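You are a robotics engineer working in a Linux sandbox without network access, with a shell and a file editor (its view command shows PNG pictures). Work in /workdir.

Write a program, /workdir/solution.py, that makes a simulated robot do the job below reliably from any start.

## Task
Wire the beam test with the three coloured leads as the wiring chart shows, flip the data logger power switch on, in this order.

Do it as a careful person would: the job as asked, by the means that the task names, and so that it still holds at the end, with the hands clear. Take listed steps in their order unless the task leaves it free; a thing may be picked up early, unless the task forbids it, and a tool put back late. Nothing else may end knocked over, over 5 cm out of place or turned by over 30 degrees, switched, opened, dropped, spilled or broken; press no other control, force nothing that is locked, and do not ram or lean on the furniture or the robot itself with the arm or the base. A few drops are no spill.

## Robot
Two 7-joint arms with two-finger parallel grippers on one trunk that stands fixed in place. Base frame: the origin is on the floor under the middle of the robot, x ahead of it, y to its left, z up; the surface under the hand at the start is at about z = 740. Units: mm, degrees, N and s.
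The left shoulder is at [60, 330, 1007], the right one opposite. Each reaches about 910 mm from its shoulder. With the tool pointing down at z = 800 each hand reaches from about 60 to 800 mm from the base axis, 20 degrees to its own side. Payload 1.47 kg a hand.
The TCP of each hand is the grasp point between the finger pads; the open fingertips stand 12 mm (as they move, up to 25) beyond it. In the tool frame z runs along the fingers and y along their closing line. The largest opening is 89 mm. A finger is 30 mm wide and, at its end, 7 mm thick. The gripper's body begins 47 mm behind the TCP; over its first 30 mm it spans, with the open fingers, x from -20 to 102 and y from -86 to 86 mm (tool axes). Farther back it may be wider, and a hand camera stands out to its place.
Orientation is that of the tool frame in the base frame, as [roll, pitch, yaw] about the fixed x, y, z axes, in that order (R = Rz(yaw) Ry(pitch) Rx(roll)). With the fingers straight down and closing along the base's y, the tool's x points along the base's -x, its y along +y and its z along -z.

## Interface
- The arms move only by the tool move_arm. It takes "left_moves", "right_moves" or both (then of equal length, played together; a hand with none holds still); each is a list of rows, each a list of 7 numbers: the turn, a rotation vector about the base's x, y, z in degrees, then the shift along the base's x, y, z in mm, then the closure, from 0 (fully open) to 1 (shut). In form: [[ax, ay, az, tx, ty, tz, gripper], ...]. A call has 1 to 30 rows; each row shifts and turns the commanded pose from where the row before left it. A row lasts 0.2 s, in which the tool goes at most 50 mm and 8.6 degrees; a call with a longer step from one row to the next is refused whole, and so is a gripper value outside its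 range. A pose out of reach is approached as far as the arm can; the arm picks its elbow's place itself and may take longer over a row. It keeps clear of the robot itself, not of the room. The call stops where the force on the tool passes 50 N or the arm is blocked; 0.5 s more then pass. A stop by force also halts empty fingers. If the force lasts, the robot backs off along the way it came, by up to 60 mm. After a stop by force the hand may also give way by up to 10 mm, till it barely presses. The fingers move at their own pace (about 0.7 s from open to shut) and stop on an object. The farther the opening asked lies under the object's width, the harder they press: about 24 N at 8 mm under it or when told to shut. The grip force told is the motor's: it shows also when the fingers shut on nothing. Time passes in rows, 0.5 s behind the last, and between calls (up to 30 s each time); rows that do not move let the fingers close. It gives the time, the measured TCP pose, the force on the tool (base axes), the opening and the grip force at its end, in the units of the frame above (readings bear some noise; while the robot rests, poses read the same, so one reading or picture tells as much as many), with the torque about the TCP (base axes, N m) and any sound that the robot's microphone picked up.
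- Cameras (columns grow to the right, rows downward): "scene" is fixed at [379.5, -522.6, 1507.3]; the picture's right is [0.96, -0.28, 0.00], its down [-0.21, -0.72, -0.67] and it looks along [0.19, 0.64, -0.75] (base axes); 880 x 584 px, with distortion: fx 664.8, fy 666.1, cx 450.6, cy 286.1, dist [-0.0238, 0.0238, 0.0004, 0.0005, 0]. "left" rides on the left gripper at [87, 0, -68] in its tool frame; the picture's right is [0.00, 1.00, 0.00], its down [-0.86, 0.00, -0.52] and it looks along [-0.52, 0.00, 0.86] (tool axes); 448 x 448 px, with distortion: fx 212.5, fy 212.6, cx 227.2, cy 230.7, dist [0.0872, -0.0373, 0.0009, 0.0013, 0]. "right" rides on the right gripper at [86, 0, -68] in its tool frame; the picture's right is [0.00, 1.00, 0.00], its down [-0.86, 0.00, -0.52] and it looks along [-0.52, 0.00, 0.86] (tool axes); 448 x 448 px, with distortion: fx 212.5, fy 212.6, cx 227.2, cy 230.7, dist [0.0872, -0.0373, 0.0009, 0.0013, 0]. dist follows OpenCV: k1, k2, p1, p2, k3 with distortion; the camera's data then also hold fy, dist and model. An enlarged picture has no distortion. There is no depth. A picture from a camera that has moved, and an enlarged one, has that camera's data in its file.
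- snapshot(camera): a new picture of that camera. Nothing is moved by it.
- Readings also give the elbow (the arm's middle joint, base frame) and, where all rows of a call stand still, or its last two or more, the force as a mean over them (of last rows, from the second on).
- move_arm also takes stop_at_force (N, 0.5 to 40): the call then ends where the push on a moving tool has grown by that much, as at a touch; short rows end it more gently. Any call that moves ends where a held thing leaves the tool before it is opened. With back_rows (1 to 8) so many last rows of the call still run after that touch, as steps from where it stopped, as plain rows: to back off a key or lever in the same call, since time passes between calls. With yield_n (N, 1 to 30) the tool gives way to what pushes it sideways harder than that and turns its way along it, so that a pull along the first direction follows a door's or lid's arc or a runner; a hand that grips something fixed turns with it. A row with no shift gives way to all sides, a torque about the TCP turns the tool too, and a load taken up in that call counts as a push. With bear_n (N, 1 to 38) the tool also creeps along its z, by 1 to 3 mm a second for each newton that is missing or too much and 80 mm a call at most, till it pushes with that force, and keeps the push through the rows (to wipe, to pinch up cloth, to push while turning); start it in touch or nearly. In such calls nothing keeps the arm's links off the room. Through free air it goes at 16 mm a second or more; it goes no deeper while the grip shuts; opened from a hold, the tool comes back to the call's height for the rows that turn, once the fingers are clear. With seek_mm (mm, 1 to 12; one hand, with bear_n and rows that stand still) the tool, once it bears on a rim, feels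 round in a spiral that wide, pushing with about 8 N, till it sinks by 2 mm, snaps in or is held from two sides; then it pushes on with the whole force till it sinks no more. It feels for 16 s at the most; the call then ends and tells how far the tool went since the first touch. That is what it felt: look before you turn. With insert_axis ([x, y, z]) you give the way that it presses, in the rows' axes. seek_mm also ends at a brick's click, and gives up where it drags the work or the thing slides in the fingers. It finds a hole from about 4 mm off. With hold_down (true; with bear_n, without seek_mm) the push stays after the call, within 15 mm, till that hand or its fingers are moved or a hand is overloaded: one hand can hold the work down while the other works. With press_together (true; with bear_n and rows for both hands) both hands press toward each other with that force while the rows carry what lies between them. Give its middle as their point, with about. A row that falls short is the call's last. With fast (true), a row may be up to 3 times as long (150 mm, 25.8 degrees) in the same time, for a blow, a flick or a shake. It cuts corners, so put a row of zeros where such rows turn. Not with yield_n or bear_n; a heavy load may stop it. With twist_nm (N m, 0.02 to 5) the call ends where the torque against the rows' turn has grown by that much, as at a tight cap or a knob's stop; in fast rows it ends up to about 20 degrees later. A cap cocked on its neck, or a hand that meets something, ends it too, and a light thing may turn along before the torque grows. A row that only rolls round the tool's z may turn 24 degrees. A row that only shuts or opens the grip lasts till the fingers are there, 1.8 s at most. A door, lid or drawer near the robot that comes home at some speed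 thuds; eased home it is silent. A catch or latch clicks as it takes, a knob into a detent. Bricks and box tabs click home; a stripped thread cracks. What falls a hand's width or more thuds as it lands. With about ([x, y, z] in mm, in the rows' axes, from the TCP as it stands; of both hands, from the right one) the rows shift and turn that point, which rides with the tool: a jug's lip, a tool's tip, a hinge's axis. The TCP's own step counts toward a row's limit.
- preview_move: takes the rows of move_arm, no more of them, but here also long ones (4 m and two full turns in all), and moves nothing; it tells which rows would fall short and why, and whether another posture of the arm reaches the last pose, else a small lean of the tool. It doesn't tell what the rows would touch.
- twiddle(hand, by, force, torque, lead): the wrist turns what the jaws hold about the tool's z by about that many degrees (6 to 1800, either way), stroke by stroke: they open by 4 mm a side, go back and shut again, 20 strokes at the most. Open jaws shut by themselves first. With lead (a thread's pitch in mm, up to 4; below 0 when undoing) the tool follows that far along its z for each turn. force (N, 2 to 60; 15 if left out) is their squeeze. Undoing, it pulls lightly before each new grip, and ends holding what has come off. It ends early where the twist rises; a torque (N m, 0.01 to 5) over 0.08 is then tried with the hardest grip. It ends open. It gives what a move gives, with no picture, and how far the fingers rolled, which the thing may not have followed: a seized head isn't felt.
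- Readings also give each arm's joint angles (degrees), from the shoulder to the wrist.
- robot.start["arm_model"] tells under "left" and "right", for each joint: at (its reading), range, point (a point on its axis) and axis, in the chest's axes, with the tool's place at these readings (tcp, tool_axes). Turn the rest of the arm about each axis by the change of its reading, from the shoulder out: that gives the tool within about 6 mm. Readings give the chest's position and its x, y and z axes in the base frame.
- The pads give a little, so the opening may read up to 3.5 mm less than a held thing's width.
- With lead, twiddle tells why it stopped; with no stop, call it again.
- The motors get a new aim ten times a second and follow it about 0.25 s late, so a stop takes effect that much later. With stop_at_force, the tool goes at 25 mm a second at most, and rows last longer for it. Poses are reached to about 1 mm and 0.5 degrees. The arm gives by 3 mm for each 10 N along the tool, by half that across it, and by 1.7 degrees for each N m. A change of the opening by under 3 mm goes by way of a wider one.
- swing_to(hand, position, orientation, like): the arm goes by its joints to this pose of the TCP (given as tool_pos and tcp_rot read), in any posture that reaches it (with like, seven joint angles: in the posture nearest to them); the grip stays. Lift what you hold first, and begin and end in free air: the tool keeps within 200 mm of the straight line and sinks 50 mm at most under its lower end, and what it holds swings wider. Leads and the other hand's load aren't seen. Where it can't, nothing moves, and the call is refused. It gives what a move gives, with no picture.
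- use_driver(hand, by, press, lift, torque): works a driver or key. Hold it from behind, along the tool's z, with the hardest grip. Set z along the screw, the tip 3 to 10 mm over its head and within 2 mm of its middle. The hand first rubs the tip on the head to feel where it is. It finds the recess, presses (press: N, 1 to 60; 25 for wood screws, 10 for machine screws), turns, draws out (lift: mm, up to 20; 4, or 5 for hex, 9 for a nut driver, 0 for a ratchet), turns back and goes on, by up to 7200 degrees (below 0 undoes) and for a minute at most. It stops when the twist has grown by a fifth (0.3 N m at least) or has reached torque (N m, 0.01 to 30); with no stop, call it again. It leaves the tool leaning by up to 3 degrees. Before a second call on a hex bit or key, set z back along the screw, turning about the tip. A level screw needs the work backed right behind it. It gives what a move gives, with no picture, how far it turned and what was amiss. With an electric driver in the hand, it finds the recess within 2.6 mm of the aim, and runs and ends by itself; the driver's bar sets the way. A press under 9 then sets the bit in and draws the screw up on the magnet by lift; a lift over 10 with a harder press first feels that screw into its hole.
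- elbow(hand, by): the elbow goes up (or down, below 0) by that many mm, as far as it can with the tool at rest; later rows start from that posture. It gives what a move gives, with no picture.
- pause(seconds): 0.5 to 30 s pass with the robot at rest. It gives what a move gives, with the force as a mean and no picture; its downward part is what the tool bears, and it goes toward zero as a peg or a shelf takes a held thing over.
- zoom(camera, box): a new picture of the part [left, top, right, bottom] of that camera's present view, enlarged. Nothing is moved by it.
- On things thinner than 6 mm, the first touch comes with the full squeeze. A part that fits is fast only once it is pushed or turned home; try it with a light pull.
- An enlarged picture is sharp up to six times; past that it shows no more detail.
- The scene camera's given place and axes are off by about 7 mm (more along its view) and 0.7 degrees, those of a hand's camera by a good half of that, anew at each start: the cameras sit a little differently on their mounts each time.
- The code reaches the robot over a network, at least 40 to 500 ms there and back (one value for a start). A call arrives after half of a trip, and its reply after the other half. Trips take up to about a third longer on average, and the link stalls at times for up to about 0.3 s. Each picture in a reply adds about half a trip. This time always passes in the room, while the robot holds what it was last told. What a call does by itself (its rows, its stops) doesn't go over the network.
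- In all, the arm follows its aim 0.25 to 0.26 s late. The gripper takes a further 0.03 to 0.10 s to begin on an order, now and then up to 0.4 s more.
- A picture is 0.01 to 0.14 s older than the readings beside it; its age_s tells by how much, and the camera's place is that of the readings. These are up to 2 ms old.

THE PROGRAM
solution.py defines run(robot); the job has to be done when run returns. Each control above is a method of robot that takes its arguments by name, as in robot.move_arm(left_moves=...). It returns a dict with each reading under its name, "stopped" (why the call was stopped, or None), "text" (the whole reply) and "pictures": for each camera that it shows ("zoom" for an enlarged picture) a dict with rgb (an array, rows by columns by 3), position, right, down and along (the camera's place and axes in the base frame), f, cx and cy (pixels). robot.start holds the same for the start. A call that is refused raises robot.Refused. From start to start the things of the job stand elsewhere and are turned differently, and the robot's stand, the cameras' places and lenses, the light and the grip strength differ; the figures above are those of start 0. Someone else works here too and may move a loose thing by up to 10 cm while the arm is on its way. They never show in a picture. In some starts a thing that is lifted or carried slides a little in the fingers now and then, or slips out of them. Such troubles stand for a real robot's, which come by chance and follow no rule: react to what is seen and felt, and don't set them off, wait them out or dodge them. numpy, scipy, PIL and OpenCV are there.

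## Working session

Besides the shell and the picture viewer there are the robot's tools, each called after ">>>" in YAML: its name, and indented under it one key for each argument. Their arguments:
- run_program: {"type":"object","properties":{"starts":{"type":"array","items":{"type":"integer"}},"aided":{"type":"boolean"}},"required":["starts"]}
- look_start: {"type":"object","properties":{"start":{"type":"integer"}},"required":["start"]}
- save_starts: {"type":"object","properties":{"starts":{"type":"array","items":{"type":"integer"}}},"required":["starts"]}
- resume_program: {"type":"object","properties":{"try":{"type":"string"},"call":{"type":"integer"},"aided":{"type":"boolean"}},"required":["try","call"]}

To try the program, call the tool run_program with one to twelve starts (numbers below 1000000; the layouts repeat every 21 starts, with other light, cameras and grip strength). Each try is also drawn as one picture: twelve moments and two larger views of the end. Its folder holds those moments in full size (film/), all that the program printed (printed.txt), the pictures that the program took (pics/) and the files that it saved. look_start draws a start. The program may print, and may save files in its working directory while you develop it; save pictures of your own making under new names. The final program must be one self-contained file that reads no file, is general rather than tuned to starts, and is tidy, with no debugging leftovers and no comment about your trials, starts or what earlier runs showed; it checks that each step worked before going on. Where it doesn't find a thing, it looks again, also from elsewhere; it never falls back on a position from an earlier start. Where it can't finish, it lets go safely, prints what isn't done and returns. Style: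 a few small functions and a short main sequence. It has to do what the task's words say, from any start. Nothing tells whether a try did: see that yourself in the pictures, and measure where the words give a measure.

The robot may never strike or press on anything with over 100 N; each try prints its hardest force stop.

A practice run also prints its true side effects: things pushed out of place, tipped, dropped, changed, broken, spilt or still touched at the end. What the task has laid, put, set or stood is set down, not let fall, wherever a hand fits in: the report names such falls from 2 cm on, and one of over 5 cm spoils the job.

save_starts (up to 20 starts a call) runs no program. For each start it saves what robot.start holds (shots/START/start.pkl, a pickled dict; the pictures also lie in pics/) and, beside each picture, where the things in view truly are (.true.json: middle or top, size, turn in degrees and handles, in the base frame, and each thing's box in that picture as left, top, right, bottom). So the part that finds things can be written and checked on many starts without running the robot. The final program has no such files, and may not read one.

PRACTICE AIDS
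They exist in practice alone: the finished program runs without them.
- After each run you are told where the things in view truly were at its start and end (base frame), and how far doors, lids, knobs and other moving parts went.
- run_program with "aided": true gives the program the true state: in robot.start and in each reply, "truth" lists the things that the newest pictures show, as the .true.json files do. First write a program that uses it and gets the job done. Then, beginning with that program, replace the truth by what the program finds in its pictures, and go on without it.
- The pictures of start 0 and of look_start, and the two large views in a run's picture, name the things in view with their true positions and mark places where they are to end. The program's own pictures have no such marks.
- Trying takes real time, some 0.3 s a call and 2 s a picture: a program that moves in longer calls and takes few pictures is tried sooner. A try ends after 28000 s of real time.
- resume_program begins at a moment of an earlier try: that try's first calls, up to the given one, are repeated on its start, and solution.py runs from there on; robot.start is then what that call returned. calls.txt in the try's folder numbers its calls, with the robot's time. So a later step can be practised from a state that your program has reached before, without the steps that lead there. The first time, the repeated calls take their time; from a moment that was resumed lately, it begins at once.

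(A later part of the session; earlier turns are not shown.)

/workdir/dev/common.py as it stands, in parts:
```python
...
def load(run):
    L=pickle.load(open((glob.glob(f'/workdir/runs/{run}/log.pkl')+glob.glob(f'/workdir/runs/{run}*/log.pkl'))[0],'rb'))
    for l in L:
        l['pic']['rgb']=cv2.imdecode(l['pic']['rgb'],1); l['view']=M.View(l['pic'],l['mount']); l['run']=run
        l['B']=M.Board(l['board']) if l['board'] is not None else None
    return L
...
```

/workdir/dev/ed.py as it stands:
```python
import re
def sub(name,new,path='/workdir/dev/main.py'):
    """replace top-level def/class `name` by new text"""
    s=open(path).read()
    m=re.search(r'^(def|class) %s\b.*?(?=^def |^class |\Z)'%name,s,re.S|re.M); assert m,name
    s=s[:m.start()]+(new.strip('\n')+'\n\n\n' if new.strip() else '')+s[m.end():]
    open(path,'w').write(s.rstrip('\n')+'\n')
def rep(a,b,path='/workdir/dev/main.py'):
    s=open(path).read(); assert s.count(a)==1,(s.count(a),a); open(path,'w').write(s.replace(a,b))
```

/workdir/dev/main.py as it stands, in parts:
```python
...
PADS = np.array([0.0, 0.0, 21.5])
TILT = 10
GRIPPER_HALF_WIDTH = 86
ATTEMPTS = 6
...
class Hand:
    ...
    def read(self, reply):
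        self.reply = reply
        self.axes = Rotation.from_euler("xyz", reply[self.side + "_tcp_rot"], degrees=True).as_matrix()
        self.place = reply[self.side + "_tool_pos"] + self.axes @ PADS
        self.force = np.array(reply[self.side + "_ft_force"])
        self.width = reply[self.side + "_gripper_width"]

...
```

>>> run_program:
  starts: [1001,2002,3003,4005,5007,6011,7013,8017]
  aided: true

```text
start 1001: the program crashed; ended at 83 s after 45 calls; force stops 0; side effects: none; picture: runs/014_start1001/film.png
truly, at the start (base frame, mm): red signal lead middle [621.0, 140.0, 755.0]; red plug middle [632.0, 267.0, 759.0], turned -38.0 degrees; red plug middle [635.0, 13.0, 759.0], turned -141.0 degrees; blue signal lead middle [626.0, -201.0, 755.0]; blue plug middle [636.0, -73.0, 759.0], turned -38.0 degrees; blue plug middle [640.0, -327.0, 759.0], turned -141.0 degrees; yellow signal lead middle [544.0, -35.0, 754.0]; yellow plug middle [550.0, 215.0, 759.0], turned 1.0 degrees; yellow plug middle [557.0, -277.0, 759.0], turned -179.0 degrees; data logger power switch middle [688.0, -290.0, 783.0], turned to -0.0 degrees (shut 0.0, open 44.0); beam test board middle [638.0, -30.0, 813.0], turned -89.0 degrees
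truly, at the end (base frame, mm): red signal lead middle [621.0, 140.0, 755.0]; red plug middle [632.0, 267.0, 759.0], turned -38.0 degrees; red plug middle [635.0, 13.0, 759.0], turned -141.0 degrees; blue signal lead middle [626.0, -201.0, 755.0]; blue plug middle [636.0, -73.0, 759.0], turned -38.0 degrees; blue plug middle [640.0, -327.0, 759.0], turned -141.0 degrees; yellow signal lead middle [544.0, -35.0, 754.0]; yellow plug middle [550.0, 215.0, 759.0], turned 1.0 degrees; yellow plug middle [557.0, -277.0, 759.0], turned -179.0 degrees; data logger power switch middle [688.0, -290.0, 783.0], turned to -0.0 degrees (shut 0.0, open 44.0); beam test board middle [638.0, -30.0, 813.0], turned -89.0 degrees; wiring chart middle [897.0, -90.0, 873.0], turned -91.0 degrees
truly, parts that move: data logger power switch turns from 0 (shut) to 44 (open) degrees: -0 at the start, -0 to -0 on the way, -0 at the end
                                                                                                                                                                                                                                                                                                                                                                                                                                                                                                                                                                                                                                                                                                                                                                                                                                                                                                                                                                                                                                                                                                                                                                                                                                        .
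Traceback (most recent call last):
  File "solution.py", line 867, in run
    _run2(robot)
    ~~~~~^^^^^^^
  File "solution.py", line 821, in run
    try: _run(_Spy(robot))
         ~~~~^^^^^^^^^^^^^
  File "solution.py", line 782, in run
    wire(hands, board)
    ~~~~^^^^^^^^^^^^^^
  File "solution.py", line 769, in wire
    if all([connect(hands, board, *job) for job in jobs]):
            ~~~~~~~^^^^^^^^^^^^^^^^^^^^
  File "solution.py", line 704, in connect
    pick(hand, board, colour, y)
    ~~~~^^^^^^^^^^^^^^^^^^^^^^^^
  File "solution.py", line 861, in new
    return old(hand, board, *a)
  File "solution.py", line 579, in pick
    first, axes = find_plug(hand, board, colour, y)
                  ~~~~~~~~~^^^^^^^^^^^^^^^^^^^^^^^^
  File "solution.py", line 845, in find_plug
    plug, axes = _find_plug(hand, board, colour, y)
                 ~~~~~~~~~~^^^^^^^^^^^^^^^^^^^^^^^^
  File "solution.py", line 568, in find_plug
    for lower in (0, BOARD_THICKNESS) for turn in (0, 180)]
                     ^^^^^^^^^^^^^^^
NameError: name 'BOARD_THICKNESS' is not defined

start 2002: the program crashed; ended at 86 s after 45 calls; force stops 0; side effects: none; picture: runs/014_start2002/film.png
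truly, at the start (base frame, mm): red signal lead middle [630.0, 132.0, 755.0]; red plug middle [642.0, 259.0, 759.0], turned -38.0 degrees; red plug middle [642.0, 6.0, 759.0], turned -142.0 degrees; blue signal lead middle [630.0, -208.0, 755.0]; blue plug middle [642.0, -81.0, 759.0], turned -38.0 degrees; blue plug middle [643.0, -334.0, 759.0], turned -142.0 degrees; yellow signal lead middle [550.0, -41.0, 754.0]; yellow plug middle [559.0, 208.0, 759.0], turned 0.0 degrees; yellow plug middle [560.0, -284.0, 759.0], turned -180.0 degrees; data logger power switch middle [691.0, -298.0, 783.0], turned to -0.0 degrees (shut 0.0, open 44.0)
truly, at the end (base frame, mm): red signal lead middle [630.0, 132.0, 755.0]; red plug middle [642.0, 259.0, 759.0], turned -38.0 degrees; red plug middle [642.0, 6.0, 759.0], turned -142.0 degrees; blue signal lead middle [630.0, -208.0, 755.0]; blue plug middle [642.0, -81.0, 759.0], turned -38.0 degrees; blue plug middle [643.0, -334.0, 759.0], turned -142.0 degrees; yellow signal lead middle [550.0, -41.0, 754.0]; yellow plug middle [559.0, 208.0, 759.0], turned 0.0 degrees; yellow plug middle [560.0, -284.0, 759.0], turned -180.0 degrees; data logger power switch middle [691.0, -298.0, 783.0], turned to -0.0 degrees (shut 0.0, open 44.0); beam test board middle [645.0, -38.0, 813.0], turned -90.0 degrees; wiring chart middle [896.0, -43.0, 873.0], turned -89.0 degrees
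truly, parts that move: data logger power switch turns from 0 (shut) to 44 (open) degrees: -0 at the start, -0 to -0 on the way, -0 at the end
                                                                                                                                                                                                                                                                                                                                                                                                                                                                                                                                                                                                                                                                                                                                                                                                                                                                                                                                                                                                                                                                                                                                                                                                                                        .
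Traceback (most recent call last):
  File "solution.py", line 867, in run
    _run2(robot)
    ~~~~~^^^^^^^
  File "solution.py", line 821, in run
    try: _run(_Spy(robot))
         ~~~~^^^^^^^^^^^^^
  File "solution.py", line 782, in run
    wire(hands, board)
    ~~~~^^^^^^^^^^^^^^
  File "solution.py", line 769, in wire
    if all([connect(hands, board, *job) for job in jobs]):
            ~~~~~~~^^^^^^^^^^^^^^^^^^^^
  File "solution.py", line 704, in connect
    pick(hand, board, colour, y)
    ~~~~^^^^^^^^^^^^^^^^^^^^^^^^
  File "solution.py", line 861, in new
    return old(hand, board, *a)
  File "solution.py", line 579, in pick
    first, axes = find_plug(hand, board, colour, y)
                  ~~~~~~~~~^^^^^^^^^^^^^^^^^^^^^^^^
  File "solution.py", line 845, in find_plug
    plug, axes = _find_plug(hand, board, colour, y)
                 ~~~~~~~~~~^^^^^^^^^^^^^^^^^^^^^^^^
  File "solution.py", line 568, in find_plug
    for lower in (0, BOARD_THICKNESS) for turn in (0, 180)]
                     ^^^^^^^^^^^^^^^
NameError: name 'BOARD_THICKNESS' is not defined

start 3003: the program crashed; ended at 76 s after 45 calls; force stops 0; side effects: none; picture: runs/014_start3003/film.png
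truly, at the start (base frame, mm): red signal lead middle [625.0, 235.0, 755.0]; red plug middle [637.0, 362.0, 759.0], turned -38.0 degrees; red plug middle [638.0, 108.0, 759.0], turned -142.0 degrees; blue signal lead middle [625.0, -105.0, 755.0]; blue plug middle [637.0, 22.0, 759.0], turned -38.0 degrees; blue plug middle [638.0, -232.0, 759.0], turned -142.0 degrees; yellow signal lead middle [546.0, 62.0, 754.0]; yellow plug middle [555.0, 311.0, 759.0], turned 0.0 degrees; yellow plug middle [555.0, -181.0, 759.0], turned 180.0 degrees; data logger power switch middle [686.0, -195.0, 783.0], turned to -0.0 degrees (shut 0.0, open 44.0); beam test board middle [640.0, 65.0, 813.0], turned -90.0 degrees
truly, at the end (base frame, mm): red signal lead middle [625.0, 235.0, 755.0]; red plug middle [637.0, 362.0, 759.0], turned -38.0 degrees; red plug middle [638.0, 108.0, 759.0], turned -142.0 degrees; blue signal lead middle [625.0, -105.0, 755.0]; blue plug middle [637.0, 22.0, 759.0], turned -38.0 degrees; blue plug middle [638.0, -232.0, 759.0], turned -142.0 degrees; yellow signal lead middle [546.0, 62.0, 754.0]; yellow plug middle [555.0, 311.0, 759.0], turned 0.0 degrees; yellow plug middle [555.0, -181.0, 759.0], turned 180.0 degrees; data logger power switch middle [686.0, -195.0, 783.0], turned to -0.0 degrees (shut 0.0, open 44.0); beam test board middle [640.0, 65.0, 813.0], turned -90.0 degrees; wiring chart middle [890.0, 90.0, 873.0], turned -91.0 degrees; folded blue t-shirt middle [842.0, -399.0, 779.0], turned 91.0 degrees; green t-shirt middle [860.0, -399.0, 801.0], its own corners (two of the hem, then the upper outer ends) [[740.0, -423.0, 802.0], [742.0, -358.0, 799.0], [828.0, -329.0, 799.0], [827.0, -472.0, 801.0]], the middle of its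 top edge [734.0, -402.0, 797.0], 27% lying open; folded blue t-shirt middle [849.0, -404.0, 758.0], turned 89.0 degrees; shirt board middle [845.0, -400.0, 744.0], turned -90.0 degrees
truly, parts that move: data logger power switch turns from 0 (shut) to 44 (open) degrees: -0 at the start, -0 to -0 on the way, -0 at the end
                                                                                                                                                                                                                                                                                                                                                                                                                                                                                                                                                                                                                                                                                                                                                                                                                                                                                                                                                                                                                                                                                                                                                                                                                                        .
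Traceback (most recent call last):
  File "solution.py", line 867, in run
    _run2(robot)
    ~~~~~^^^^^^^
  File "solution.py", line 821, in run
    try: _run(_Spy(robot))
         ~~~~^^^^^^^^^^^^^
  File "solution.py", line 782, in run
    wire(hands, board)
    ~~~~^^^^^^^^^^^^^^
  File "solution.py", line 769, in wire
    if all([connect(hands, board, *job) for job in jobs]):
            ~~~~~~~^^^^^^^^^^^^^^^^^^^^
  File "solution.py", line 704, in connect
    pick(hand, board, colour, y)
    ~~~~^^^^^^^^^^^^^^^^^^^^^^^^
  File "solution.py", line 861, in new
    return old(hand, board, *a)
  File "solution.py", line 579, in pick
    first, axes = find_plug(hand, board, colour, y)
                  ~~~~~~~~~^^^^^^^^^^^^^^^^^^^^^^^^
  File "solution.py", line 845, in find_plug
    plug, axes = _find_plug(hand, board, colour, y)
                 ~~~~~~~~~~^^^^^^^^^^^^^^^^^^^^^^^^
  File "solution.py", line 568, in find_plug
    for lower in (0, BOARD_THICKNESS) for turn in (0, 180)]
                     ^^^^^^^^^^^^^^^
NameError: name 'BOARD_THICKNESS' is not defined

start 4005: the program crashed; ended at 74 s after 45 calls; force stops 0; side effects: none; picture: runs/014_start4005/film.png
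truly, at the start (base frame, mm): red signal lead middle [625.0, 185.0, 755.0]; red plug middle [637.0, 312.0, 759.0], turned -38.0 degrees; red plug middle [638.0, 58.0, 759.0], turned -142.0 degrees; blue signal lead middle [625.0, -155.0, 755.0]; blue plug middle [637.0, -28.0, 759.0], turned -38.0 degrees; blue plug middle [638.0, -282.0, 759.0], turned -142.0 degrees; yellow signal lead middle [546.0, 12.0, 754.0]; yellow plug middle [555.0, 261.0, 759.0], turned 0.0 degrees; yellow plug middle [555.0, -231.0, 759.0], turned 180.0 degrees; data logger power switch middle [686.0, -245.0, 783.0], turned to -0.0 degrees (shut 0.0, open 44.0); beam test board middle [640.0, 15.0, 813.0], turned -90.0 degrees
truly, at the end (base frame, mm): red signal lead middle [625.0, 185.0, 755.0]; red plug middle [637.0, 312.0, 759.0], turned -38.0 degrees; red plug middle [638.0, 58.0, 759.0], turned -142.0 degrees; blue signal lead middle [625.0, -155.0, 755.0]; blue plug middle [637.0, -28.0, 759.0], turned -38.0 degrees; blue plug middle [638.0, -282.0, 759.0], turned -142.0 degrees; yellow signal lead middle [546.0, 12.0, 754.0]; yellow plug middle [555.0, 261.0, 759.0], turned 0.0 degrees; yellow plug middle [555.0, -231.0, 759.0], turned 180.0 degrees; data logger power switch middle [686.0, -245.0, 783.0], turned to -0.0 degrees (shut 0.0, open 44.0); beam test board middle [640.0, 15.0, 813.0], turned -90.0 degrees; wiring chart middle [895.0, 15.0, 873.0], turned -90.0 degrees; folded blue t-shirt middle [842.0, -449.0, 779.0], turned 91.0 degrees; green t-shirt middle [860.0, -449.0, 801.0], its own corners (two of the hem, then the upper outer ends) [[740.0, -473.0, 802.0], [742.0, -408.0, 799.0], [828.0, -379.0, 799.0], [827.0, -522.0, 801.0]], the middle of its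 top edge [734.0, -452.0, 797.0], 27% lying open
truly, parts that move: data logger power switch turns from 0 (shut) to 44 (open) degrees: -0 at the start, -0 to -0 on the way, -0 at the end
                                                                                                                                                                                                                                                                                                                                                                                                                                                                                                                                                                                                                                                                                                                                                                                                                                                                                                                                                                                                                                                                                                                                                                                                                                        .
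Traceback (most recent call last):
  File "solution.py", line 867, in run
    _run2(robot)
    ~~~~~^^^^^^^
  File "solution.py", line 821, in run
    try: _run(_Spy(robot))
         ~~~~^^^^^^^^^^^^^
  File "solution.py", line 782, in run
    wire(hands, board)
    ~~~~^^^^^^^^^^^^^^
  File "solution.py", line 769, in wire
    if all([connect(hands, board, *job) for job in jobs]):
            ~~~~~~~^^^^^^^^^^^^^^^^^^^^
  File "solution.py", line 704, in connect
    pick(hand, board, colour, y)
    ~~~~^^^^^^^^^^^^^^^^^^^^^^^^
  File "solution.py", line 861, in new
    return old(hand, board, *a)
  File "solution.py", line 579, in pick
    first, axes = find_plug(hand, board, colour, y)
                  ~~~~~~~~~^^^^^^^^^^^^^^^^^^^^^^^^
  File "solution.py", line 845, in find_plug
    plug, axes = _find_plug(hand, board, colour, y)
                 ~~~~~~~~~~^^^^^^^^^^^^^^^^^^^^^^^^
  File "solution.py", line 568, in find_plug
    for lower in (0, BOARD_THICKNESS) for turn in (0, 180)]
                     ^^^^^^^^^^^^^^^
NameError: name 'BOARD_THICKNESS' is not defined

start 5007: the program crashed; ended at 72 s after 45 calls; force stops 0; side effects: none; picture: runs/014_start5007/film.png
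truly, at the start (base frame, mm): red signal lead middle [628.0, 144.0, 755.0]; red plug middle [643.0, 270.0, 759.0], turned -40.0 degrees; red plug middle [638.0, 17.0, 759.0], turned -143.0 degrees; blue signal lead middle [621.0, -197.0, 755.0]; blue plug middle [636.0, -70.0, 759.0], turned -40.0 degrees; blue plug middle [631.0, -323.0, 759.0], turned -143.0 degrees; yellow signal lead middle [545.0, -28.0, 754.0]; yellow plug middle [560.0, 221.0, 759.0], turned -1.0 degrees; yellow plug middle [549.0, -271.0, 759.0], turned 179.0 degrees; data logger power switch middle [680.0, -288.0, 783.0], turned to -0.0 degrees (shut 0.0, open 44.0); beam test board middle [640.0, -27.0, 813.0], turned -91.0 degrees
truly, at the end (base frame, mm): red signal lead middle [628.0, 144.0, 755.0]; red plug middle [643.0, 270.0, 759.0], turned -40.0 degrees; red plug middle [638.0, 17.0, 759.0], turned -143.0 degrees; blue signal lead middle [621.0, -197.0, 755.0]; blue plug middle [636.0, -70.0, 759.0], turned -40.0 degrees; blue plug middle [631.0, -323.0, 759.0], turned -143.0 degrees; yellow signal lead middle [545.0, -28.0, 754.0]; yellow plug middle [560.0, 221.0, 759.0], turned -1.0 degrees; yellow plug middle [549.0, -271.0, 759.0], turned 179.0 degrees; data logger power switch middle [680.0, -288.0, 783.0], turned to -0.0 degrees (shut 0.0, open 44.0); beam test board middle [640.0, -27.0, 813.0], turned -91.0 degrees; wiring chart middle [898.0, -47.0, 873.0], turned -89.0 degrees
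truly, parts that move: data logger power switch turns from 0 (shut) to 44 (open) degrees: -0 at the start, -0 to -0 on the way, -0 at the end
                                                                                                                                                                                                                                                                                                                                                                                                                                                                                                                                                                                                                                                                                                                                                                                                                                                                                                                                                                                                                                                                                                                                                                                                                                        .
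Traceback (most recent call last):
  File "solution.py", line 867, in run
    _run2(robot)
    ~~~~~^^^^^^^
  File "solution.py", line 821, in run
    try: _run(_Spy(robot))
         ~~~~^^^^^^^^^^^^^
  File "solution.py", line 782, in run
    wire(hands, board)
    ~~~~^^^^^^^^^^^^^^
  File "solution.py", line 769, in wire
    if all([connect(hands, board, *job) for job in jobs]):
            ~~~~~~~^^^^^^^^^^^^^^^^^^^^
  File "solution.py", line 704, in connect
    pick(hand, board, colour, y)
    ~~~~^^^^^^^^^^^^^^^^^^^^^^^^
  File "solution.py", line 861, in new
    return old(hand, board, *a)
  File "solution.py", line 579, in pick
    first, axes = find_plug(hand, board, colour, y)
                  ~~~~~~~~~^^^^^^^^^^^^^^^^^^^^^^^^
  File "solution.py", line 845, in find_plug
    plug, axes = _find_plug(hand, board, colour, y)
                 ~~~~~~~~~~^^^^^^^^^^^^^^^^^^^^^^^^
  File "solution.py", line 568, in find_plug
    for lower in (0, BOARD_THICKNESS) for turn in (0, 180)]
                     ^^^^^^^^^^^^^^^
NameError: name 'BOARD_THICKNESS' is not defined

start 6011: the program crashed; ended at 70 s after 45 calls; force stops 0; side effects: none; picture: runs/014_start6011/film.png
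truly, at the start (base frame, mm): red signal lead middle [625.0, 185.0, 755.0]; red plug middle [637.0, 312.0, 759.0], turned -38.0 degrees; red plug middle [638.0, 58.0, 759.0], turned -142.0 degrees; blue signal lead middle [625.0, -155.0, 755.0]; blue plug middle [637.0, -28.0, 759.0], turned -38.0 degrees; blue plug middle [638.0, -282.0, 759.0], turned -142.0 degrees; yellow signal lead middle [546.0, 12.0, 754.0]; yellow plug middle [555.0, 261.0, 759.0], turned 0.0 degrees; yellow plug middle [555.0, -231.0, 759.0], turned 180.0 degrees; data logger power switch middle [686.0, -245.0, 783.0], turned to -0.0 degrees (shut 0.0, open 44.0); beam test board middle [640.0, 15.0, 813.0], turned -90.0 degrees; folded blue t-shirt middle [842.0, -449.0, 779.0], turned 91.0 degrees; green t-shirt middle [860.0, -449.0, 801.0], its own corners (two of the hem, then the upper outer ends) [[740.0, -473.0, 802.0], [742.0, -408.0, 799.0], [828.0, -379.0, 799.0], [827.0, -522.0, 801.0]], the middle of its top edge [734.0, -452.0, 797.0], 27% lying open; folded blue t-shirt middle [849.0, -454.0, 758.0], turned 89.0 degrees; shirt board middle [845.0, -450.0, 744.0], turned -90.0 degrees
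truly, at the end (base frame, mm): red signal lead middle [625.0, 185.0, 755.0]; red plug middle [637.0, 312.0, 759.0], turned -38.0 degrees; red plug middle [638.0, 58.0, 759.0], turned -142.0 degrees; blue signal lead middle [625.0, -155.0, 755.0]; blue plug middle [637.0, -28.0, 759.0], turned -38.0 degrees; blue plug middle [638.0, -282.0, 759.0], turned -142.0 degrees; yellow signal lead middle [546.0, 12.0, 754.0]; yellow plug middle [555.0, 261.0, 759.0], turned 0.0 degrees; yellow plug middle [555.0, -231.0, 759.0], turned 180.0 degrees; data logger power switch middle [686.0, -245.0, 783.0], turned to -0.0 degrees (shut 0.0, open 44.0); beam test board middle [640.0, 15.0, 813.0], turned -90.0 degrees; wiring chart middle [891.0, 50.0, 873.0], turned -89.0 degrees; folded blue t-shirt middle [842.0, -449.0, 779.0], turned 91.0 degrees; green t-shirt middle [860.0, -449.0, 801.0], its own corners (two of the hem, then the upper outer ends) [[740.0, -473.0, 802.0], [742.0, -408.0, 799.0], [828.0, -379.0, 799.0], [827.0, -522.0, 801.0]], the middle of its top edge [734.0, -452.0, 797.0], 27% lying open
truly, parts that move: data logger power switch turns from 0 (shut) to 44 (open) degrees: -0 at the start, -0 to -0 on the way, -0 at the end
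                                                                                                                                                                                                                                                                                                                                                                                                                                                                                                                                                                                                                                                                                                                                                                                                                                                                                                                                                                                                                                                                                                                                                                                                                                        .
Traceback (most recent call last):
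  File "solution.py", line 867, in run
    _run2(robot)
    ~~~~~^^^^^^^
  File "solution.py", line 821, in run
    try: _run(_Spy(robot))
         ~~~~^^^^^^^^^^^^^
  File "solution.py", line 782, in run
    wire(hands, board)
    ~~~~^^^^^^^^^^^^^^
  File "solution.py", line 769, in wire
    if all([connect(hands, board, *job) for job in jobs]):
            ~~~~~~~^^^^^^^^^^^^^^^^^^^^
  File "solution.py", line 704, in connect
    pick(hand, board, colour, y)
    ~~~~^^^^^^^^^^^^^^^^^^^^^^^^
  File "solution.py", line 861, in new
    return old(hand, board, *a)
  File "solution.py", line 579, in pick
    first, axes = find_plug(hand, board, colour, y)
                  ~~~~~~~~~^^^^^^^^^^^^^^^^^^^^^^^^
  File "solution.py", line 845, in find_plug
    plug, axes = _find_plug(hand, board, colour, y)
                 ~~~~~~~~~~^^^^^^^^^^^^^^^^^^^^^^^^
  File "solution.py", line 568, in find_plug
    for lower in (0, BOARD_THICKNESS) for turn in (0, 180)]
                     ^^^^^^^^^^^^^^^
NameError: name 'BOARD_THICKNESS' is not defined

start 7013: the program crashed; ended at 73 s after 45 calls; force stops 0; side effects: none; picture: runs/014_start7013/film.png
truly, at the start (base frame, mm): red signal lead middle [625.0, 135.0, 755.0]; red plug middle [637.0, 262.0, 759.0], turned -38.0 degrees; red plug middle [638.0, 8.0, 759.0], turned -142.0 degrees; blue signal lead middle [625.0, -205.0, 755.0]; blue plug middle [637.0, -78.0, 759.0], turned -38.0 degrees; blue plug middle [638.0, -332.0, 759.0], turned -142.0 degrees; yellow signal lead middle [546.0, -38.0, 754.0]; yellow plug middle [555.0, 211.0, 759.0], turned 0.0 degrees; yellow plug middle [555.0, -281.0, 759.0], turned 180.0 degrees; data logger power switch middle [686.0, -295.0, 783.0],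 turned to -0.0 degrees (shut 0.0, open 44.0); beam test board middle [640.0, -35.0, 813.0], turned -90.0 degrees
truly, at the end (base frame, mm): red signal lead middle [625.0, 135.0, 755.0]; red plug middle [637.0, 262.0, 759.0], turned -38.0 degrees; red plug middle [638.0, 8.0, 759.0], turned -142.0 degrees; blue signal lead middle [625.0, -205.0, 755.0]; blue plug middle [637.0, -78.0, 759.0], turned -38.0 degrees; blue plug middle [638.0, -332.0, 759.0], turned -142.0 degrees; yellow signal lead middle [546.0, -38.0, 754.0]; yellow plug middle [555.0, 211.0, 759.0], turned 0.0 degrees; yellow plug middle [555.0, -281.0, 759.0], turned 180.0 degrees; data logger power switch middle [686.0, -295.0, 783.0], turned to -0.0 degrees (shut 0.0, open 44.0); beam test board middle [640.0, -35.0, 813.0], turned -90.0 degrees; wiring chart middle [898.0, -50.0, 873.0], turned -89.0 degrees
truly, parts that move: data logger power switch turns from 0 (shut) to 44 (open) degrees: -0 at the start, -0 to -0 on the way, -0 at the end
                                                                                                                                                                                                                                                                                                                                                                                                                                                                                                                                                                                                                                                                                                                                                                                                                                                                                                                                                                                                                                                                                                                                                                                                                                        .
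Traceback (most recent call last):
  File "solution.py", line 867, in run
    _run2(robot)
    ~~~~~^^^^^^^
  File "solution.py", line 821, in run
    try: _run(_Spy(robot))
         ~~~~^^^^^^^^^^^^^
  File "solution.py", line 782, in run
    wire(hands, board)
    ~~~~^^^^^^^^^^^^^^
  File "solution.py", line 769, in wire
    if all([connect(hands, board, *job) for job in jobs]):
            ~~~~~~~^^^^^^^^^^^^^^^^^^^^
  File "solution.py", line 704, in connect
    pick(hand, board, colour, y)
    ~~~~^^^^^^^^^^^^^^^^^^^^^^^^
  File "solution.py", line 861, in new
    return old(hand, board, *a)
  File "solution.py", line 579, in pick
    first, axes = find_plug(hand, board, colour, y)
                  ~~~~~~~~~^^^^^^^^^^^^^^^^^^^^^^^^
  File "solution.py", line 845, in find_plug
    plug, axes = _find_plug(hand, board, colour, y)
                 ~~~~~~~~~~^^^^^^^^^^^^^^^^^^^^^^^^
  File "solution.py", line 568, in find_plug
    for lower in (0, BOARD_THICKNESS) for turn in (0, 180)]
                     ^^^^^^^^^^^^^^^
NameError: name 'BOARD_THICKNESS' is not defined

start 8017: the program crashed; ended at 77 s after 45 calls; force stops 0; side effects: none; picture: runs/014_start8017/film.png
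truly, at the start (base frame, mm): red signal lead middle [625.0, 185.0, 755.0]; red plug middle [637.0, 312.0, 759.0], turned -38.0 degrees; red plug middle [638.0, 58.0, 759.0], turned -142.0 degrees; blue signal lead middle [625.0, -155.0, 755.0]; blue plug middle [637.0, -28.0, 759.0], turned -38.0 degrees; blue plug middle [638.0, -282.0, 759.0], turned -142.0 degrees; yellow signal lead middle [546.0, 12.0, 754.0]; yellow plug middle [555.0, 261.0, 759.0], turned 0.0 degrees; yellow plug middle [555.0, -231.0, 759.0], turned 180.0 degrees; data logger power switch middle [686.0, -245.0, 783.0], turned to -0.0 degrees (shut 0.0, open 44.0)
truly, at the end (base frame, mm): red signal lead middle [625.0, 185.0, 755.0]; red plug middle [637.0, 312.0, 759.0], turned -38.0 degrees; red plug middle [638.0, 58.0, 759.0], turned -142.0 degrees; blue signal lead middle [625.0, -155.0, 755.0]; blue plug middle [637.0, -28.0, 759.0], turned -38.0 degrees; blue plug middle [638.0, -282.0, 759.0], turned -142.0 degrees; yellow signal lead middle [546.0, 12.0, 754.0]; yellow plug middle [555.0, 261.0, 759.0], turned 0.0 degrees; yellow plug middle [555.0, -231.0, 759.0], turned 180.0 degrees; data logger power switch middle [686.0, -245.0, 783.0], turned to -0.0 degrees (shut 0.0, open 44.0); beam test board middle [640.0, 15.0, 813.0], turned -90.0 degrees; wiring chart middle [895.0, 9.0, 873.0], turned -88.0 degrees; folded blue t-shirt middle [842.0, -449.0, 779.0], turned 91.0 degrees; green t-shirt middle [860.0, -449.0, 801.0], its own corners (two of the hem, then the upper outer ends) [[740.0, -473.0, 802.0], [742.0, -408.0, 799.0], [828.0, -379.0, 799.0], [827.0, -522.0, 801.0]], the middle of its top edge [734.0, -452.0, 797.0], 27% lying open
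truly, parts that move: data logger power switch turns from 0 (shut) to 44 (open) degrees: -0 at the start, -0 to -0 on the way, -0 at the end
                                                                                                                                                                                                                                                                                                                                                                                                                                                                                                                                                                                                                                                                                                                                                                                                                                                                                                                                                                                                                                                                                                                                                                                                                                        .
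Traceback (most recent call last):
  File "solution.py", line 867, in run
    _run2(robot)
    ~~~~~^^^^^^^
  File "solution.py", line 821, in run
    try: _run(_Spy(robot))
         ~~~~^^^^^^^^^^^^^
  File "solution.py", line 782, in run
    wire(hands, board)
    ~~~~^^^^^^^^^^^^^^
  File "solution.py", line 769, in wire
    if all([connect(hands, board, *job) for job in jobs]):
            ~~~~~~~^^^^^^^^^^^^^^^^^^^^
  File "solution.py", line 704, in connect
    pick(hand, board, colour, y)
    ~~~~^^^^^^^^^^^^^^^^^^^^^^^^
  File "solution.py", line 861, in new
    return old(hand, board, *a)
  File "solution.py", line 579, in pick
    first, axes = find_plug(hand, board, colour, y)
                  ~~~~~~~~~^^^^^^^^^^^^^^^^^^^^^^^^
  File "solution.py", line 845, in find_plug
    plug, axes = _find_plug(hand, board, colour, y)
                 ~~~~~~~~~~^^^^^^^^^^^^^^^^^^^^^^^^
  File "solution.py", line 568, in find_plug
    for lower in (0, BOARD_THICKNESS) for turn in (0, 180)]
                     ^^^^^^^^^^^^^^^
NameError: name 'BOARD_THICKNESS' is not defined
```

```bash
cd /workdir/dev; python - <<'E'
from ed import *
rep("TILT = 10\n","BOARD_THICKNESS = 11\nTILT = 10\n")
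from common import *
o={}
for d in sorted(glob.glob('/workdir/runs/01[1234]*')):
    L=load(d.split('/')[-1]); C=[l for l in L if 'chart' in l['tag']]
    o[d.split('_start')[-1]]=(len(C),[round(t['centre'][1]-C[0]['board'][1]) for t in C[0]['truth'] if 'chart' in t['name']])
print(o)
E
cat > build.sh <<'E'
cd /workdir/dev; cat "$@" > ../solution.py; cd ..; python - <<'P'
import dis,builtins,solution,types
def walk(c):
    for i in dis.get_instructions(c):
        if i.opname=='LOAD_GLOBAL' and not hasattr(solution,i.argval) and not hasattr(builtins,i.argval): print('UNDEFINED',i.argval,c.co_name)
    for k in c.co_consts:
        if isinstance(k,types.CodeType): walk(k)
walk(compile(open('solution.py').read(),'s','exec')); print('built')
P
E
bash build.sh main.py dbg.py fault.py
```

```text
{'1': (1, [-61]), '15': (1, [1]), '18': (1, [-3]), '20': (1, [-15]), '4': (1, [25]), '6': (1, [12]), '12': (1, [-7]), '2': (1, [-9]), '3': (1, [-17]), '9': (1, [-19]), '10': (1, [13]), '11': (1, [-12]), '13': (1, [-27]), '14': (1, [-61]), '16': (1, [-6]), '17': (1, [-36]), '19': (1, [-22]), '21': (1, [25]), '42': (1, [26]), '5': (1, [35]), '7': (1, [-5]), '8': (1, [-27]), '1001': (1, [-61]), '2002': (1, [-6]), '3003': (1, [25]), '4005': (1, [-1]), '5007': (1, [-19]), '6011': (1, [35]), '7013': (1, [-15]), '8017': (1, [-5])}
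built
```

>>> run_program:
  starts: [1001,2002,3003,4005,5007,6011,7013,8017]
  aided: true

```text
start 1001: the program ran to its end; ended at 718 s after 413 calls; force stops 0; side effects: none; picture: runs/015_start1001/film.png
truly, at the start (base frame, mm): red signal lead middle [621.0, 140.0, 755.0]; red plug middle [632.0, 267.0, 759.0], turned -38.0 degrees; red plug middle [635.0, 13.0, 759.0], turned -141.0 degrees; blue signal lead middle [626.0, -201.0, 755.0]; blue plug middle [636.0, -73.0, 759.0], turned -38.0 degrees; blue plug middle [640.0, -327.0, 759.0], turned -141.0 degrees; yellow signal lead middle [544.0, -35.0, 754.0]; yellow plug middle [550.0, 215.0, 759.0], turned 1.0 degrees; yellow plug middle [557.0, -277.0, 759.0], turned -179.0 degrees; data logger power switch middle [688.0, -290.0, 783.0], turned to -0.0 degrees (shut 0.0, open 44.0); beam test board middle [638.0, -30.0, 813.0], turned -89.0 degrees
truly, at the end (base frame, mm): red signal lead middle [664.0, 94.0, 778.0]; red plug middle [700.0, 149.0, 794.0], turned -90.0 degrees; red plug middle [698.0, 35.0, 794.0], turned -90.0 degrees; blue signal lead middle [658.0, -111.0, 777.0]; blue plug middle [700.0, -37.0, 794.0], turned -90.0 degrees; blue plug middle [700.0, -186.0, 794.0], turned -90.0 degrees; yellow signal lead middle [605.0, 39.0, 770.0]; yellow plug middle [700.0, 229.0, 794.0], turned -90.0 degrees; yellow plug middle [700.0, -136.0, 794.0], turned -90.0 degrees; data logger power switch middle [690.0, -302.0, 783.0], turned to 44.0 degrees (shut 0.0, open 44.0); beam test board middle [644.0, -31.0, 813.0], turned -90.0 degrees
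truly, parts that move: data logger power switch turns from 0 (shut) to 44 (open) degrees: -0 at the start, -0 to 44 on the way, 44 at the end
                                                                                                                                                                                                                                                                                                                                                                                                                                                                                                                                                                                                                                                                                                                                                                                                                                                                                                                                                                                                                                                                                                                                                                                                                                                                                                                                                                                                                                                                                                                                                                                                                                                                                                                                                                                                                                                                                                                                                                                                                                                                                                                                                                                                                                                                                                                                                 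                                                                                                                                                                                                                                                 .

start 2002: the program ran to its end; ended at 672 s after 367 calls; force stops 0; side effects: none; picture: runs/015_start2002/film.png
truly, at the start (base frame, mm): red signal lead middle [630.0, 132.0, 755.0]; red plug middle [642.0, 259.0, 759.0], turned -38.0 degrees; red plug middle [642.0, 6.0, 759.0], turned -142.0 degrees; blue signal lead middle [630.0, -208.0, 755.0]; blue plug middle [642.0, -81.0, 759.0], turned -38.0 degrees; blue plug middle [643.0, -334.0, 759.0], turned -142.0 degrees; yellow signal lead middle [550.0, -41.0, 754.0]; yellow plug middle [559.0, 208.0, 759.0], turned 0.0 degrees; yellow plug middle [560.0, -284.0, 759.0], turned -180.0 degrees; data logger power switch middle [691.0, -298.0, 783.0], turned to -0.0 degrees (shut 0.0, open 44.0)
truly, at the end (base frame, mm): red signal lead middle [668.0, 87.0, 776.0]; red plug middle [704.0, 142.0, 794.0], turned -91.0 degrees; red plug middle [704.0, 28.0, 794.0], turned -90.0 degrees; blue signal lead middle [661.0, -119.0, 779.0]; blue plug middle [703.0, -44.0, 794.0], turned -91.0 degrees; blue plug middle [701.0, -193.0, 794.0], turned -90.0 degrees; yellow signal lead middle [608.0, 34.0, 769.0]; yellow plug middle [704.0, 222.0, 794.0], turned -90.0 degrees; yellow plug middle [703.0, -143.0, 794.0], turned -91.0 degrees; data logger power switch middle [692.0, -310.0, 783.0], turned to 44.0 degrees (shut 0.0, open 44.0); beam test board middle [648.0, -38.0, 813.0], turned -90.0 degrees
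truly, parts that move: data logger power switch turns from 0 (shut) to 44 (open) degrees: -0 at the start, -0 to 44 on the way, 44 at the end
                                                                                                                                                                                                                                                                                                                                                                                                                                                                                                                                                                                                                                                                                                                                                                                                                                                                                                                                                                                                                                                                                                                                                                                                                                                                                                                                                                                                                                                                                                                                                                                                                                                                                                                                                                                                                                                                                                                                                                                                                                                                                                                                                                                                                                                                                                                                                 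                                                                                                                                                                                                                                                 .

start 3003: the program ran to its end; ended at 588 s after 367 calls; force stops 0; side effects: none; picture: runs/015_start3003/film.png
truly, at the start (base frame, mm): red signal lead middle [625.0, 235.0, 755.0]; red plug middle [637.0, 362.0, 759.0], turned -38.0 degrees; red plug middle [638.0, 108.0, 759.0], turned -142.0 degrees; blue signal lead middle [625.0, -105.0, 755.0]; blue plug middle [637.0, 22.0, 759.0], turned -38.0 degrees; blue plug middle [638.0, -232.0, 759.0], turned -142.0 degrees; yellow signal lead middle [546.0, 62.0, 754.0]; yellow plug middle [555.0, 311.0, 759.0], turned 0.0 degrees; yellow plug middle [555.0, -181.0, 759.0], turned 180.0 degrees; data logger power switch middle [686.0, -195.0, 783.0], turned to -0.0 degrees (shut 0.0, open 44.0); beam test board middle [640.0, 65.0, 813.0], turned -90.0 degrees
truly, at the end (base frame, mm): red signal lead middle [667.0, 188.0, 779.0]; red plug middle [701.0, 244.0, 794.0], turned -89.0 degrees; red plug middle [704.0, 130.0, 794.0], turned -88.0 degrees; blue signal lead middle [664.0, -18.0, 774.0]; blue plug middle [707.0, 58.0, 794.0], turned -89.0 degrees; blue plug middle [710.0, -91.0, 794.0], turned -89.0 degrees; yellow signal lead middle [609.0, 134.0, 770.0]; yellow plug middle [700.0, 324.0, 794.0], turned -88.0 degrees; yellow plug middle [709.0, -40.0, 794.0], turned -89.0 degrees; data logger power switch middle [703.0, -207.0, 783.0], turned to 44.0 degrees (shut 0.0, open 44.0); beam test board middle [651.0, 63.0,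 813.0], turned -89.0 degrees; folded blue t-shirt middle [842.0, -399.0, 779.0], turned 91.0 degrees; green t-shirt middle [860.0, -399.0, 801.0], its own corners (two of the hem, then the upper outer ends) [[740.0, -423.0, 802.0], [742.0, -358.0, 799.0], [828.0, -329.0, 799.0], [827.0, -472.0, 801.0]], the middle of its top edge [734.0, -402.0, 797.0], 27% lying open; folded blue t-shirt middle [849.0, -404.0, 758.0], turned 89.0 degrees; shirt board middle [845.0, -400.0, 744.0], turned -90.0 degrees
truly, parts that move: data logger power switch turns from 0 (shut) to 44 (open) degrees: -0 at the start, -0 to 44 on the way, 44 at the end
                                                                                                                                                                                                                                                                                                                                                                                                                                                                                                                                                                                                                                                                                                                                                                                                                                                                                                                                                                                                                                                                                                                                                                                                                                                                                                                                                                                                                                                                                                                                                                                                                                                                                                                                                                                                                    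                                                                                                                                                                                                                                                                                                                                                                                                                                                                                                                                                                                                                                                                                                                                                                              .

start 4005: the program ran to its end; ended at 716 s after 469 calls; force stops 0; side effects: none; picture: runs/015_start4005/film.png
truly, at the start (base frame, mm): red signal lead middle [625.0, 185.0, 755.0]; red plug middle [637.0, 312.0, 759.0], turned -38.0 degrees; red plug middle [638.0, 58.0, 759.0], turned -142.0 degrees; blue signal lead middle [625.0, -155.0, 755.0]; blue plug middle [637.0, -28.0, 759.0], turned -38.0 degrees; blue plug middle [638.0, -282.0, 759.0], turned -142.0 degrees; yellow signal lead middle [546.0, 12.0, 754.0]; yellow plug middle [555.0, 261.0, 759.0], turned 0.0 degrees; yellow plug middle [555.0, -231.0, 759.0], turned 180.0 degrees; data logger power switch middle [686.0, -245.0, 783.0], turned to -0.0 degrees (shut 0.0, open 44.0); beam test board middle [640.0, 15.0, 813.0], turned -90.0 degrees
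truly, at the end (base frame, mm): red signal lead middle [663.0, 139.0, 775.0]; red plug middle [700.0, 195.0, 794.0], turned -91.0 degrees; red plug middle [699.0, 80.0, 794.0], turned -90.0 degrees; blue signal lead middle [657.0, -66.0, 781.0]; blue plug middle [698.0, 9.0, 794.0], turned -91.0 degrees; blue plug middle [696.0, -140.0, 794.0], turned -90.0 degrees; yellow signal lead middle [603.0, 86.0, 770.0]; yellow plug middle [700.0, 275.0, 794.0], turned -90.0 degrees; yellow plug middle [697.0, -90.0, 794.0], turned -91.0 degrees; data logger power switch middle [687.0, -257.0, 783.0], turned to 44.0 degrees (shut 0.0, open 44.0); beam test board middle [643.0, 15.0, 813.0], turned -90.0 degrees; folded blue t-shirt middle [842.0, -449.0, 779.0], turned 91.0 degrees; green t-shirt middle [860.0, -449.0, 801.0], its own corners (two of the hem, then the upper outer ends) [[740.0, -473.0, 802.0], [742.0, -408.0, 799.0], [828.0, -379.0, 799.0], [827.0, -522.0, 801.0]], the middle of its top edge [734.0, -452.0, 797.0], 27% lying open
truly, parts that move: data logger power switch turns from 0 (shut) to 44 (open) degrees: -0 at the start, -0 to 44 on the way, 44 at the end
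                                                                                                                                                                                                                                                                                                                                                                                                                                                                                                                                                                                                                                                                                                                                                                                                                                                                                                                                                                                                                                                                                                                                                                                                                                                                                                                                                                                                                                                                                                                                                                                                                                                                                                                                                                                                                                                                                                                                                                                                                                                                                                                                                                                                                                                                                                                                                                                                                                                                                                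                                                                                                  .

start 5007: the program ran to its end; ended at 883 s after 597 calls; force stops 0; side effects: none; picture: runs/015_start5007/film.png
truly, at the start (base frame, mm): red signal lead middle [628.0, 144.0, 755.0]; red plug middle [643.0, 270.0, 759.0], turned -40.0 degrees; red plug middle [638.0, 17.0, 759.0], turned -143.0 degrees; blue signal lead middle [621.0, -197.0, 755.0]; blue plug middle [636.0, -70.0, 759.0], turned -40.0 degrees; blue plug middle [631.0, -323.0, 759.0], turned -143.0 degrees; yellow signal lead middle [545.0, -28.0, 754.0]; yellow plug middle [560.0, 221.0, 759.0], turned -1.0 degrees; yellow plug middle [549.0, -271.0, 759.0], turned 179.0 degrees; data logger power switch middle [680.0, -288.0, 783.0], turned to -0.0 degrees (shut 0.0, open 44.0); beam test board middle [640.0, -27.0, 813.0], turned -91.0 degrees
truly, at the end (base frame, mm): red signal lead middle [672.0, 96.0, 776.0]; red plug middle [708.0, 151.0, 794.0], turned -91.0 degrees; red plug middle [707.0, 37.0, 794.0], turned -91.0 degrees; blue signal lead middle [666.0, -109.0, 782.0]; blue plug middle [706.0, -35.0, 794.0], turned -91.0 degrees; blue plug middle [705.0, -183.0, 794.0], turned -91.0 degrees; yellow signal lead middle [612.0, 44.0, 769.0]; yellow plug middle [709.0, 231.0, 794.0], turned -90.0 degrees; yellow plug middle [705.0, -133.0, 794.0], turned -91.0 degrees; data logger power switch middle [694.0, -289.0, 783.0], turned to 0.0 degrees (shut 0.0, open 44.0); beam test board middle [650.0, -28.0, 813.0], turned -91.0 degrees
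truly, parts that move: data logger power switch turns from 0 (shut) to 44 (open) degrees: -0 at the start, -0 to -0 on the way, 0 at the end
                                                                                                                                                                                                                                                                                                                                                                                                                                                                                                                                                                                                                                                                                                                                                                                                                                                                                                                                                                                                                                                                                                                                                                                                                                                                                                                                                                                                                                                                                                                                                                                                                                                                                                                                                                                                                                                                                                                                                                                                                                                                                                                                                                                                                                                                                                                                                  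                                                                                                                                                                                                                                                .

start 6011: the program ran to its end; ended at 1560 s after 1217 calls; force stops 0; side effects: none; picture: runs/015_start6011/film.png
truly, at the start (base frame, mm): red signal lead middle [625.0, 185.0, 755.0]; red plug middle [637.0, 312.0, 759.0], turned -38.0 degrees; red plug middle [638.0, 58.0, 759.0], turned -142.0 degrees; blue signal lead middle [625.0, -155.0, 755.0]; blue plug middle [637.0, -28.0, 759.0], turned -38.0 degrees; blue plug middle [638.0, -282.0, 759.0], turned -142.0 degrees; yellow signal lead middle [546.0, 12.0, 754.0]; yellow plug middle [555.0, 261.0, 759.0], turned 0.0 degrees; yellow plug middle [555.0, -231.0, 759.0], turned 180.0 degrees; data logger power switch middle [686.0, -245.0, 783.0], turned to -0.0 degrees (shut 0.0, open 44.0); beam test board middle [640.0, 15.0, 813.0], turned -90.0 degrees; folded blue t-shirt middle [842.0, -449.0, 779.0], turned 91.0 degrees; green t-shirt middle [860.0, -449.0, 801.0], its own corners (two of the hem, then the upper outer ends) [[740.0, -473.0, 802.0], [742.0, -408.0, 799.0], [828.0, -379.0, 799.0], [827.0, -522.0, 801.0]], the middle of its top edge [734.0, -452.0, 797.0], 27% lying open; folded blue t-shirt middle [849.0, -454.0, 758.0], turned 89.0 degrees; shirt board middle [845.0, -450.0, 744.0], turned -90.0 degrees
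truly, at the end (base frame, mm): red signal lead middle [665.0, 140.0, 776.0]; red plug middle [702.0, 195.0, 794.0], turned -91.0 degrees; red plug middle [701.0, 81.0, 794.0], turned -90.0 degrees; blue signal lead middle [658.0, -66.0, 778.0]; blue plug middle [700.0, 9.0, 794.0], turned -91.0 degrees; blue plug middle [698.0, -140.0, 794.0], turned -90.0 degrees; yellow signal lead middle [605.0, 86.0, 770.0]; yellow plug middle [703.0, 275.0, 794.0], turned -90.0 degrees; yellow plug middle [700.0, -90.0, 794.0], turned -90.0 degrees; data logger power switch middle [688.0, -257.0, 783.0], turned to 44.0 degrees (shut 0.0, open 44.0); beam test board middle [645.0, 15.0, 813.0], turned -90.0 degrees; folded blue t-shirt middle [842.0, -449.0, 779.0], turned 91.0 degrees; green t-shirt middle [860.0, -449.0, 801.0], its own corners (two of the hem, then the upper outer ends) [[740.0, -473.0, 802.0], [742.0, -408.0, 799.0], [828.0, -379.0, 799.0], [827.0, -522.0, 801.0]], the middle of its top edge [734.0, -452.0, 797.0], 27% lying open
truly, parts that move: data logger power switch turns from 0 (shut) to 44 (open) degrees: -0 at the start, -0 to 44 on the way, 44 at the end
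                                                                                                                                                                                                                                                                                                                                                                                                                                                                                                                                                                                                                                                                                                                                                                                                                                                                                                                                                                                                                                                                                                                                                                                                                                                                                                                                                                                                                                                                                                                                                                                                                                                                                                                                                                                                                                                                                                                                                                                                                                                                                                                                                                                                                                                                                                                                                                                                                                                                                                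                                                                                                  .

start 7013: the program ran to its end; ended at 1361 s after 938 calls; force stops 0; side effects: none; picture: runs/015_start7013/film.png
truly, at the start (base frame, mm): red signal lead middle [625.0, 135.0, 755.0]; red plug middle [637.0, 262.0, 759.0], turned -38.0 degrees; red plug middle [638.0, 8.0, 759.0], turned -142.0 degrees; blue signal lead middle [625.0, -205.0, 755.0]; blue plug middle [637.0, -78.0, 759.0], turned -38.0 degrees; blue plug middle [638.0, -332.0, 759.0], turned -142.0 degrees; yellow signal lead middle [546.0, -38.0, 754.0]; yellow plug middle [555.0, 211.0, 759.0], turned 0.0 degrees; yellow plug middle [555.0, -281.0, 759.0], turned 180.0 degrees; data logger power switch middle [686.0, -295.0, 783.0], turned to -0.0 degrees (shut 0.0, open 44.0); beam test board middle [640.0, -35.0, 813.0], turned -90.0 degrees
truly, at the end (base frame, mm): red signal lead middle [684.0, 88.0, 775.0]; red plug middle [721.0, 143.0, 794.0], turned -91.0 degrees; red plug middle [719.0, 29.0, 794.0], turned -91.0 degrees; blue signal lead middle [676.0, -115.0, 783.0]; blue plug middle [718.0, -43.0, 794.0], turned -91.0 degrees; blue plug middle [717.0, -192.0, 794.0], turned -91.0 degrees; yellow signal lead middle [623.0, 38.0, 769.0]; yellow plug middle [722.0, 223.0, 794.0], turned -91.0 degrees; yellow plug middle [717.0, -142.0, 794.0], turned -92.0 degrees; data logger power switch middle [705.0, -308.0, 783.0], turned to 44.0 degrees (shut 0.0, open 44.0); beam test board middle [663.0, -36.0, 813.0], turned -91.0 degrees
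truly, parts that move: data logger power switch turns from 0 (shut) to 44 (open) degrees: -0 at the start, -0 to 44 on the way, 44 at the end
                                                                                                                                                                                                                                                                                                                                                                                                                                                                                                                                                                                                                                                                                                                                                                                                                                                                                                                                                                                                                                                                                                                                                                                                                                                                                                                                                                                                                                                                                                                                                                                                                                                                                                                                                                                                                                                                                                                                                                                                                                                                                                                                                                                                                                                                                                                                                 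                                                                                                                                                                                                                                                 .

start 8017: the program ran to its end; ended at 4741 s after 3626 calls; force stops 0; side effects: none; picture: runs/015_start8017/film.png
truly, at the start (base frame, mm): red signal lead middle [625.0, 185.0, 755.0]; red plug middle [637.0, 312.0, 759.0], turned -38.0 degrees; red plug middle [638.0, 58.0, 759.0], turned -142.0 degrees; blue signal lead middle [625.0, -155.0, 755.0]; blue plug middle [637.0, -28.0, 759.0], turned -38.0 degrees; blue plug middle [638.0, -282.0, 759.0], turned -142.0 degrees; yellow signal lead middle [546.0, 12.0, 754.0]; yellow plug middle [555.0, 261.0, 759.0], turned 0.0 degrees; yellow plug middle [555.0, -231.0, 759.0], turned 180.0 degrees; data logger power switch middle [686.0, -245.0, 783.0], turned to -0.0 degrees (shut 0.0, open 44.0)
truly, at the end (base frame, mm): red signal lead middle [660.0, 139.0, 776.0]; red plug middle [696.0, 195.0, 794.0], turned -90.0 degrees; red plug middle [696.0, 81.0, 794.0], turned -90.0 degrees; blue signal lead middle [644.0, -61.0, 768.0]; blue plug middle [673.0, 12.0, 783.0], turned -98.0 degrees; blue plug middle [696.0, -140.0, 794.0], turned -90.0 degrees; yellow signal lead middle [637.0, 43.0, 781.0]; yellow plug middle [696.0, 275.0, 794.0], turned -89.0 degrees; yellow plug middle [695.0, -190.0, 794.0], turned -91.0 degrees; data logger power switch middle [686.0, -245.0, 783.0], turned to 0.0 degrees (shut 0.0, open 44.0); beam test board middle [640.0, 15.0, 813.0], turned -90.0 degrees; folded blue t-shirt middle [842.0, -449.0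, 779.0], turned 91.0 degrees
truly, parts that move: data logger power switch turns from 0 (shut) to 44 (open) degrees: -0 at the start, -0 to -0 on the way, 0 at the end
                                                                                                                                                                                                                                                                                                                                                                                                                                                                                                                                                                                                                                                                                                                                                                                                                                                                                                                                                                                                                                                                                                                                                                                                                                                                                                                                                                                                                                                                                                                                                                                                                                                                                                                                                                                                                                                                                                                                                                                                                                                                                                                                                                                                                                                                                                                    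                                                                                                                                                                                                                                                                              .
```

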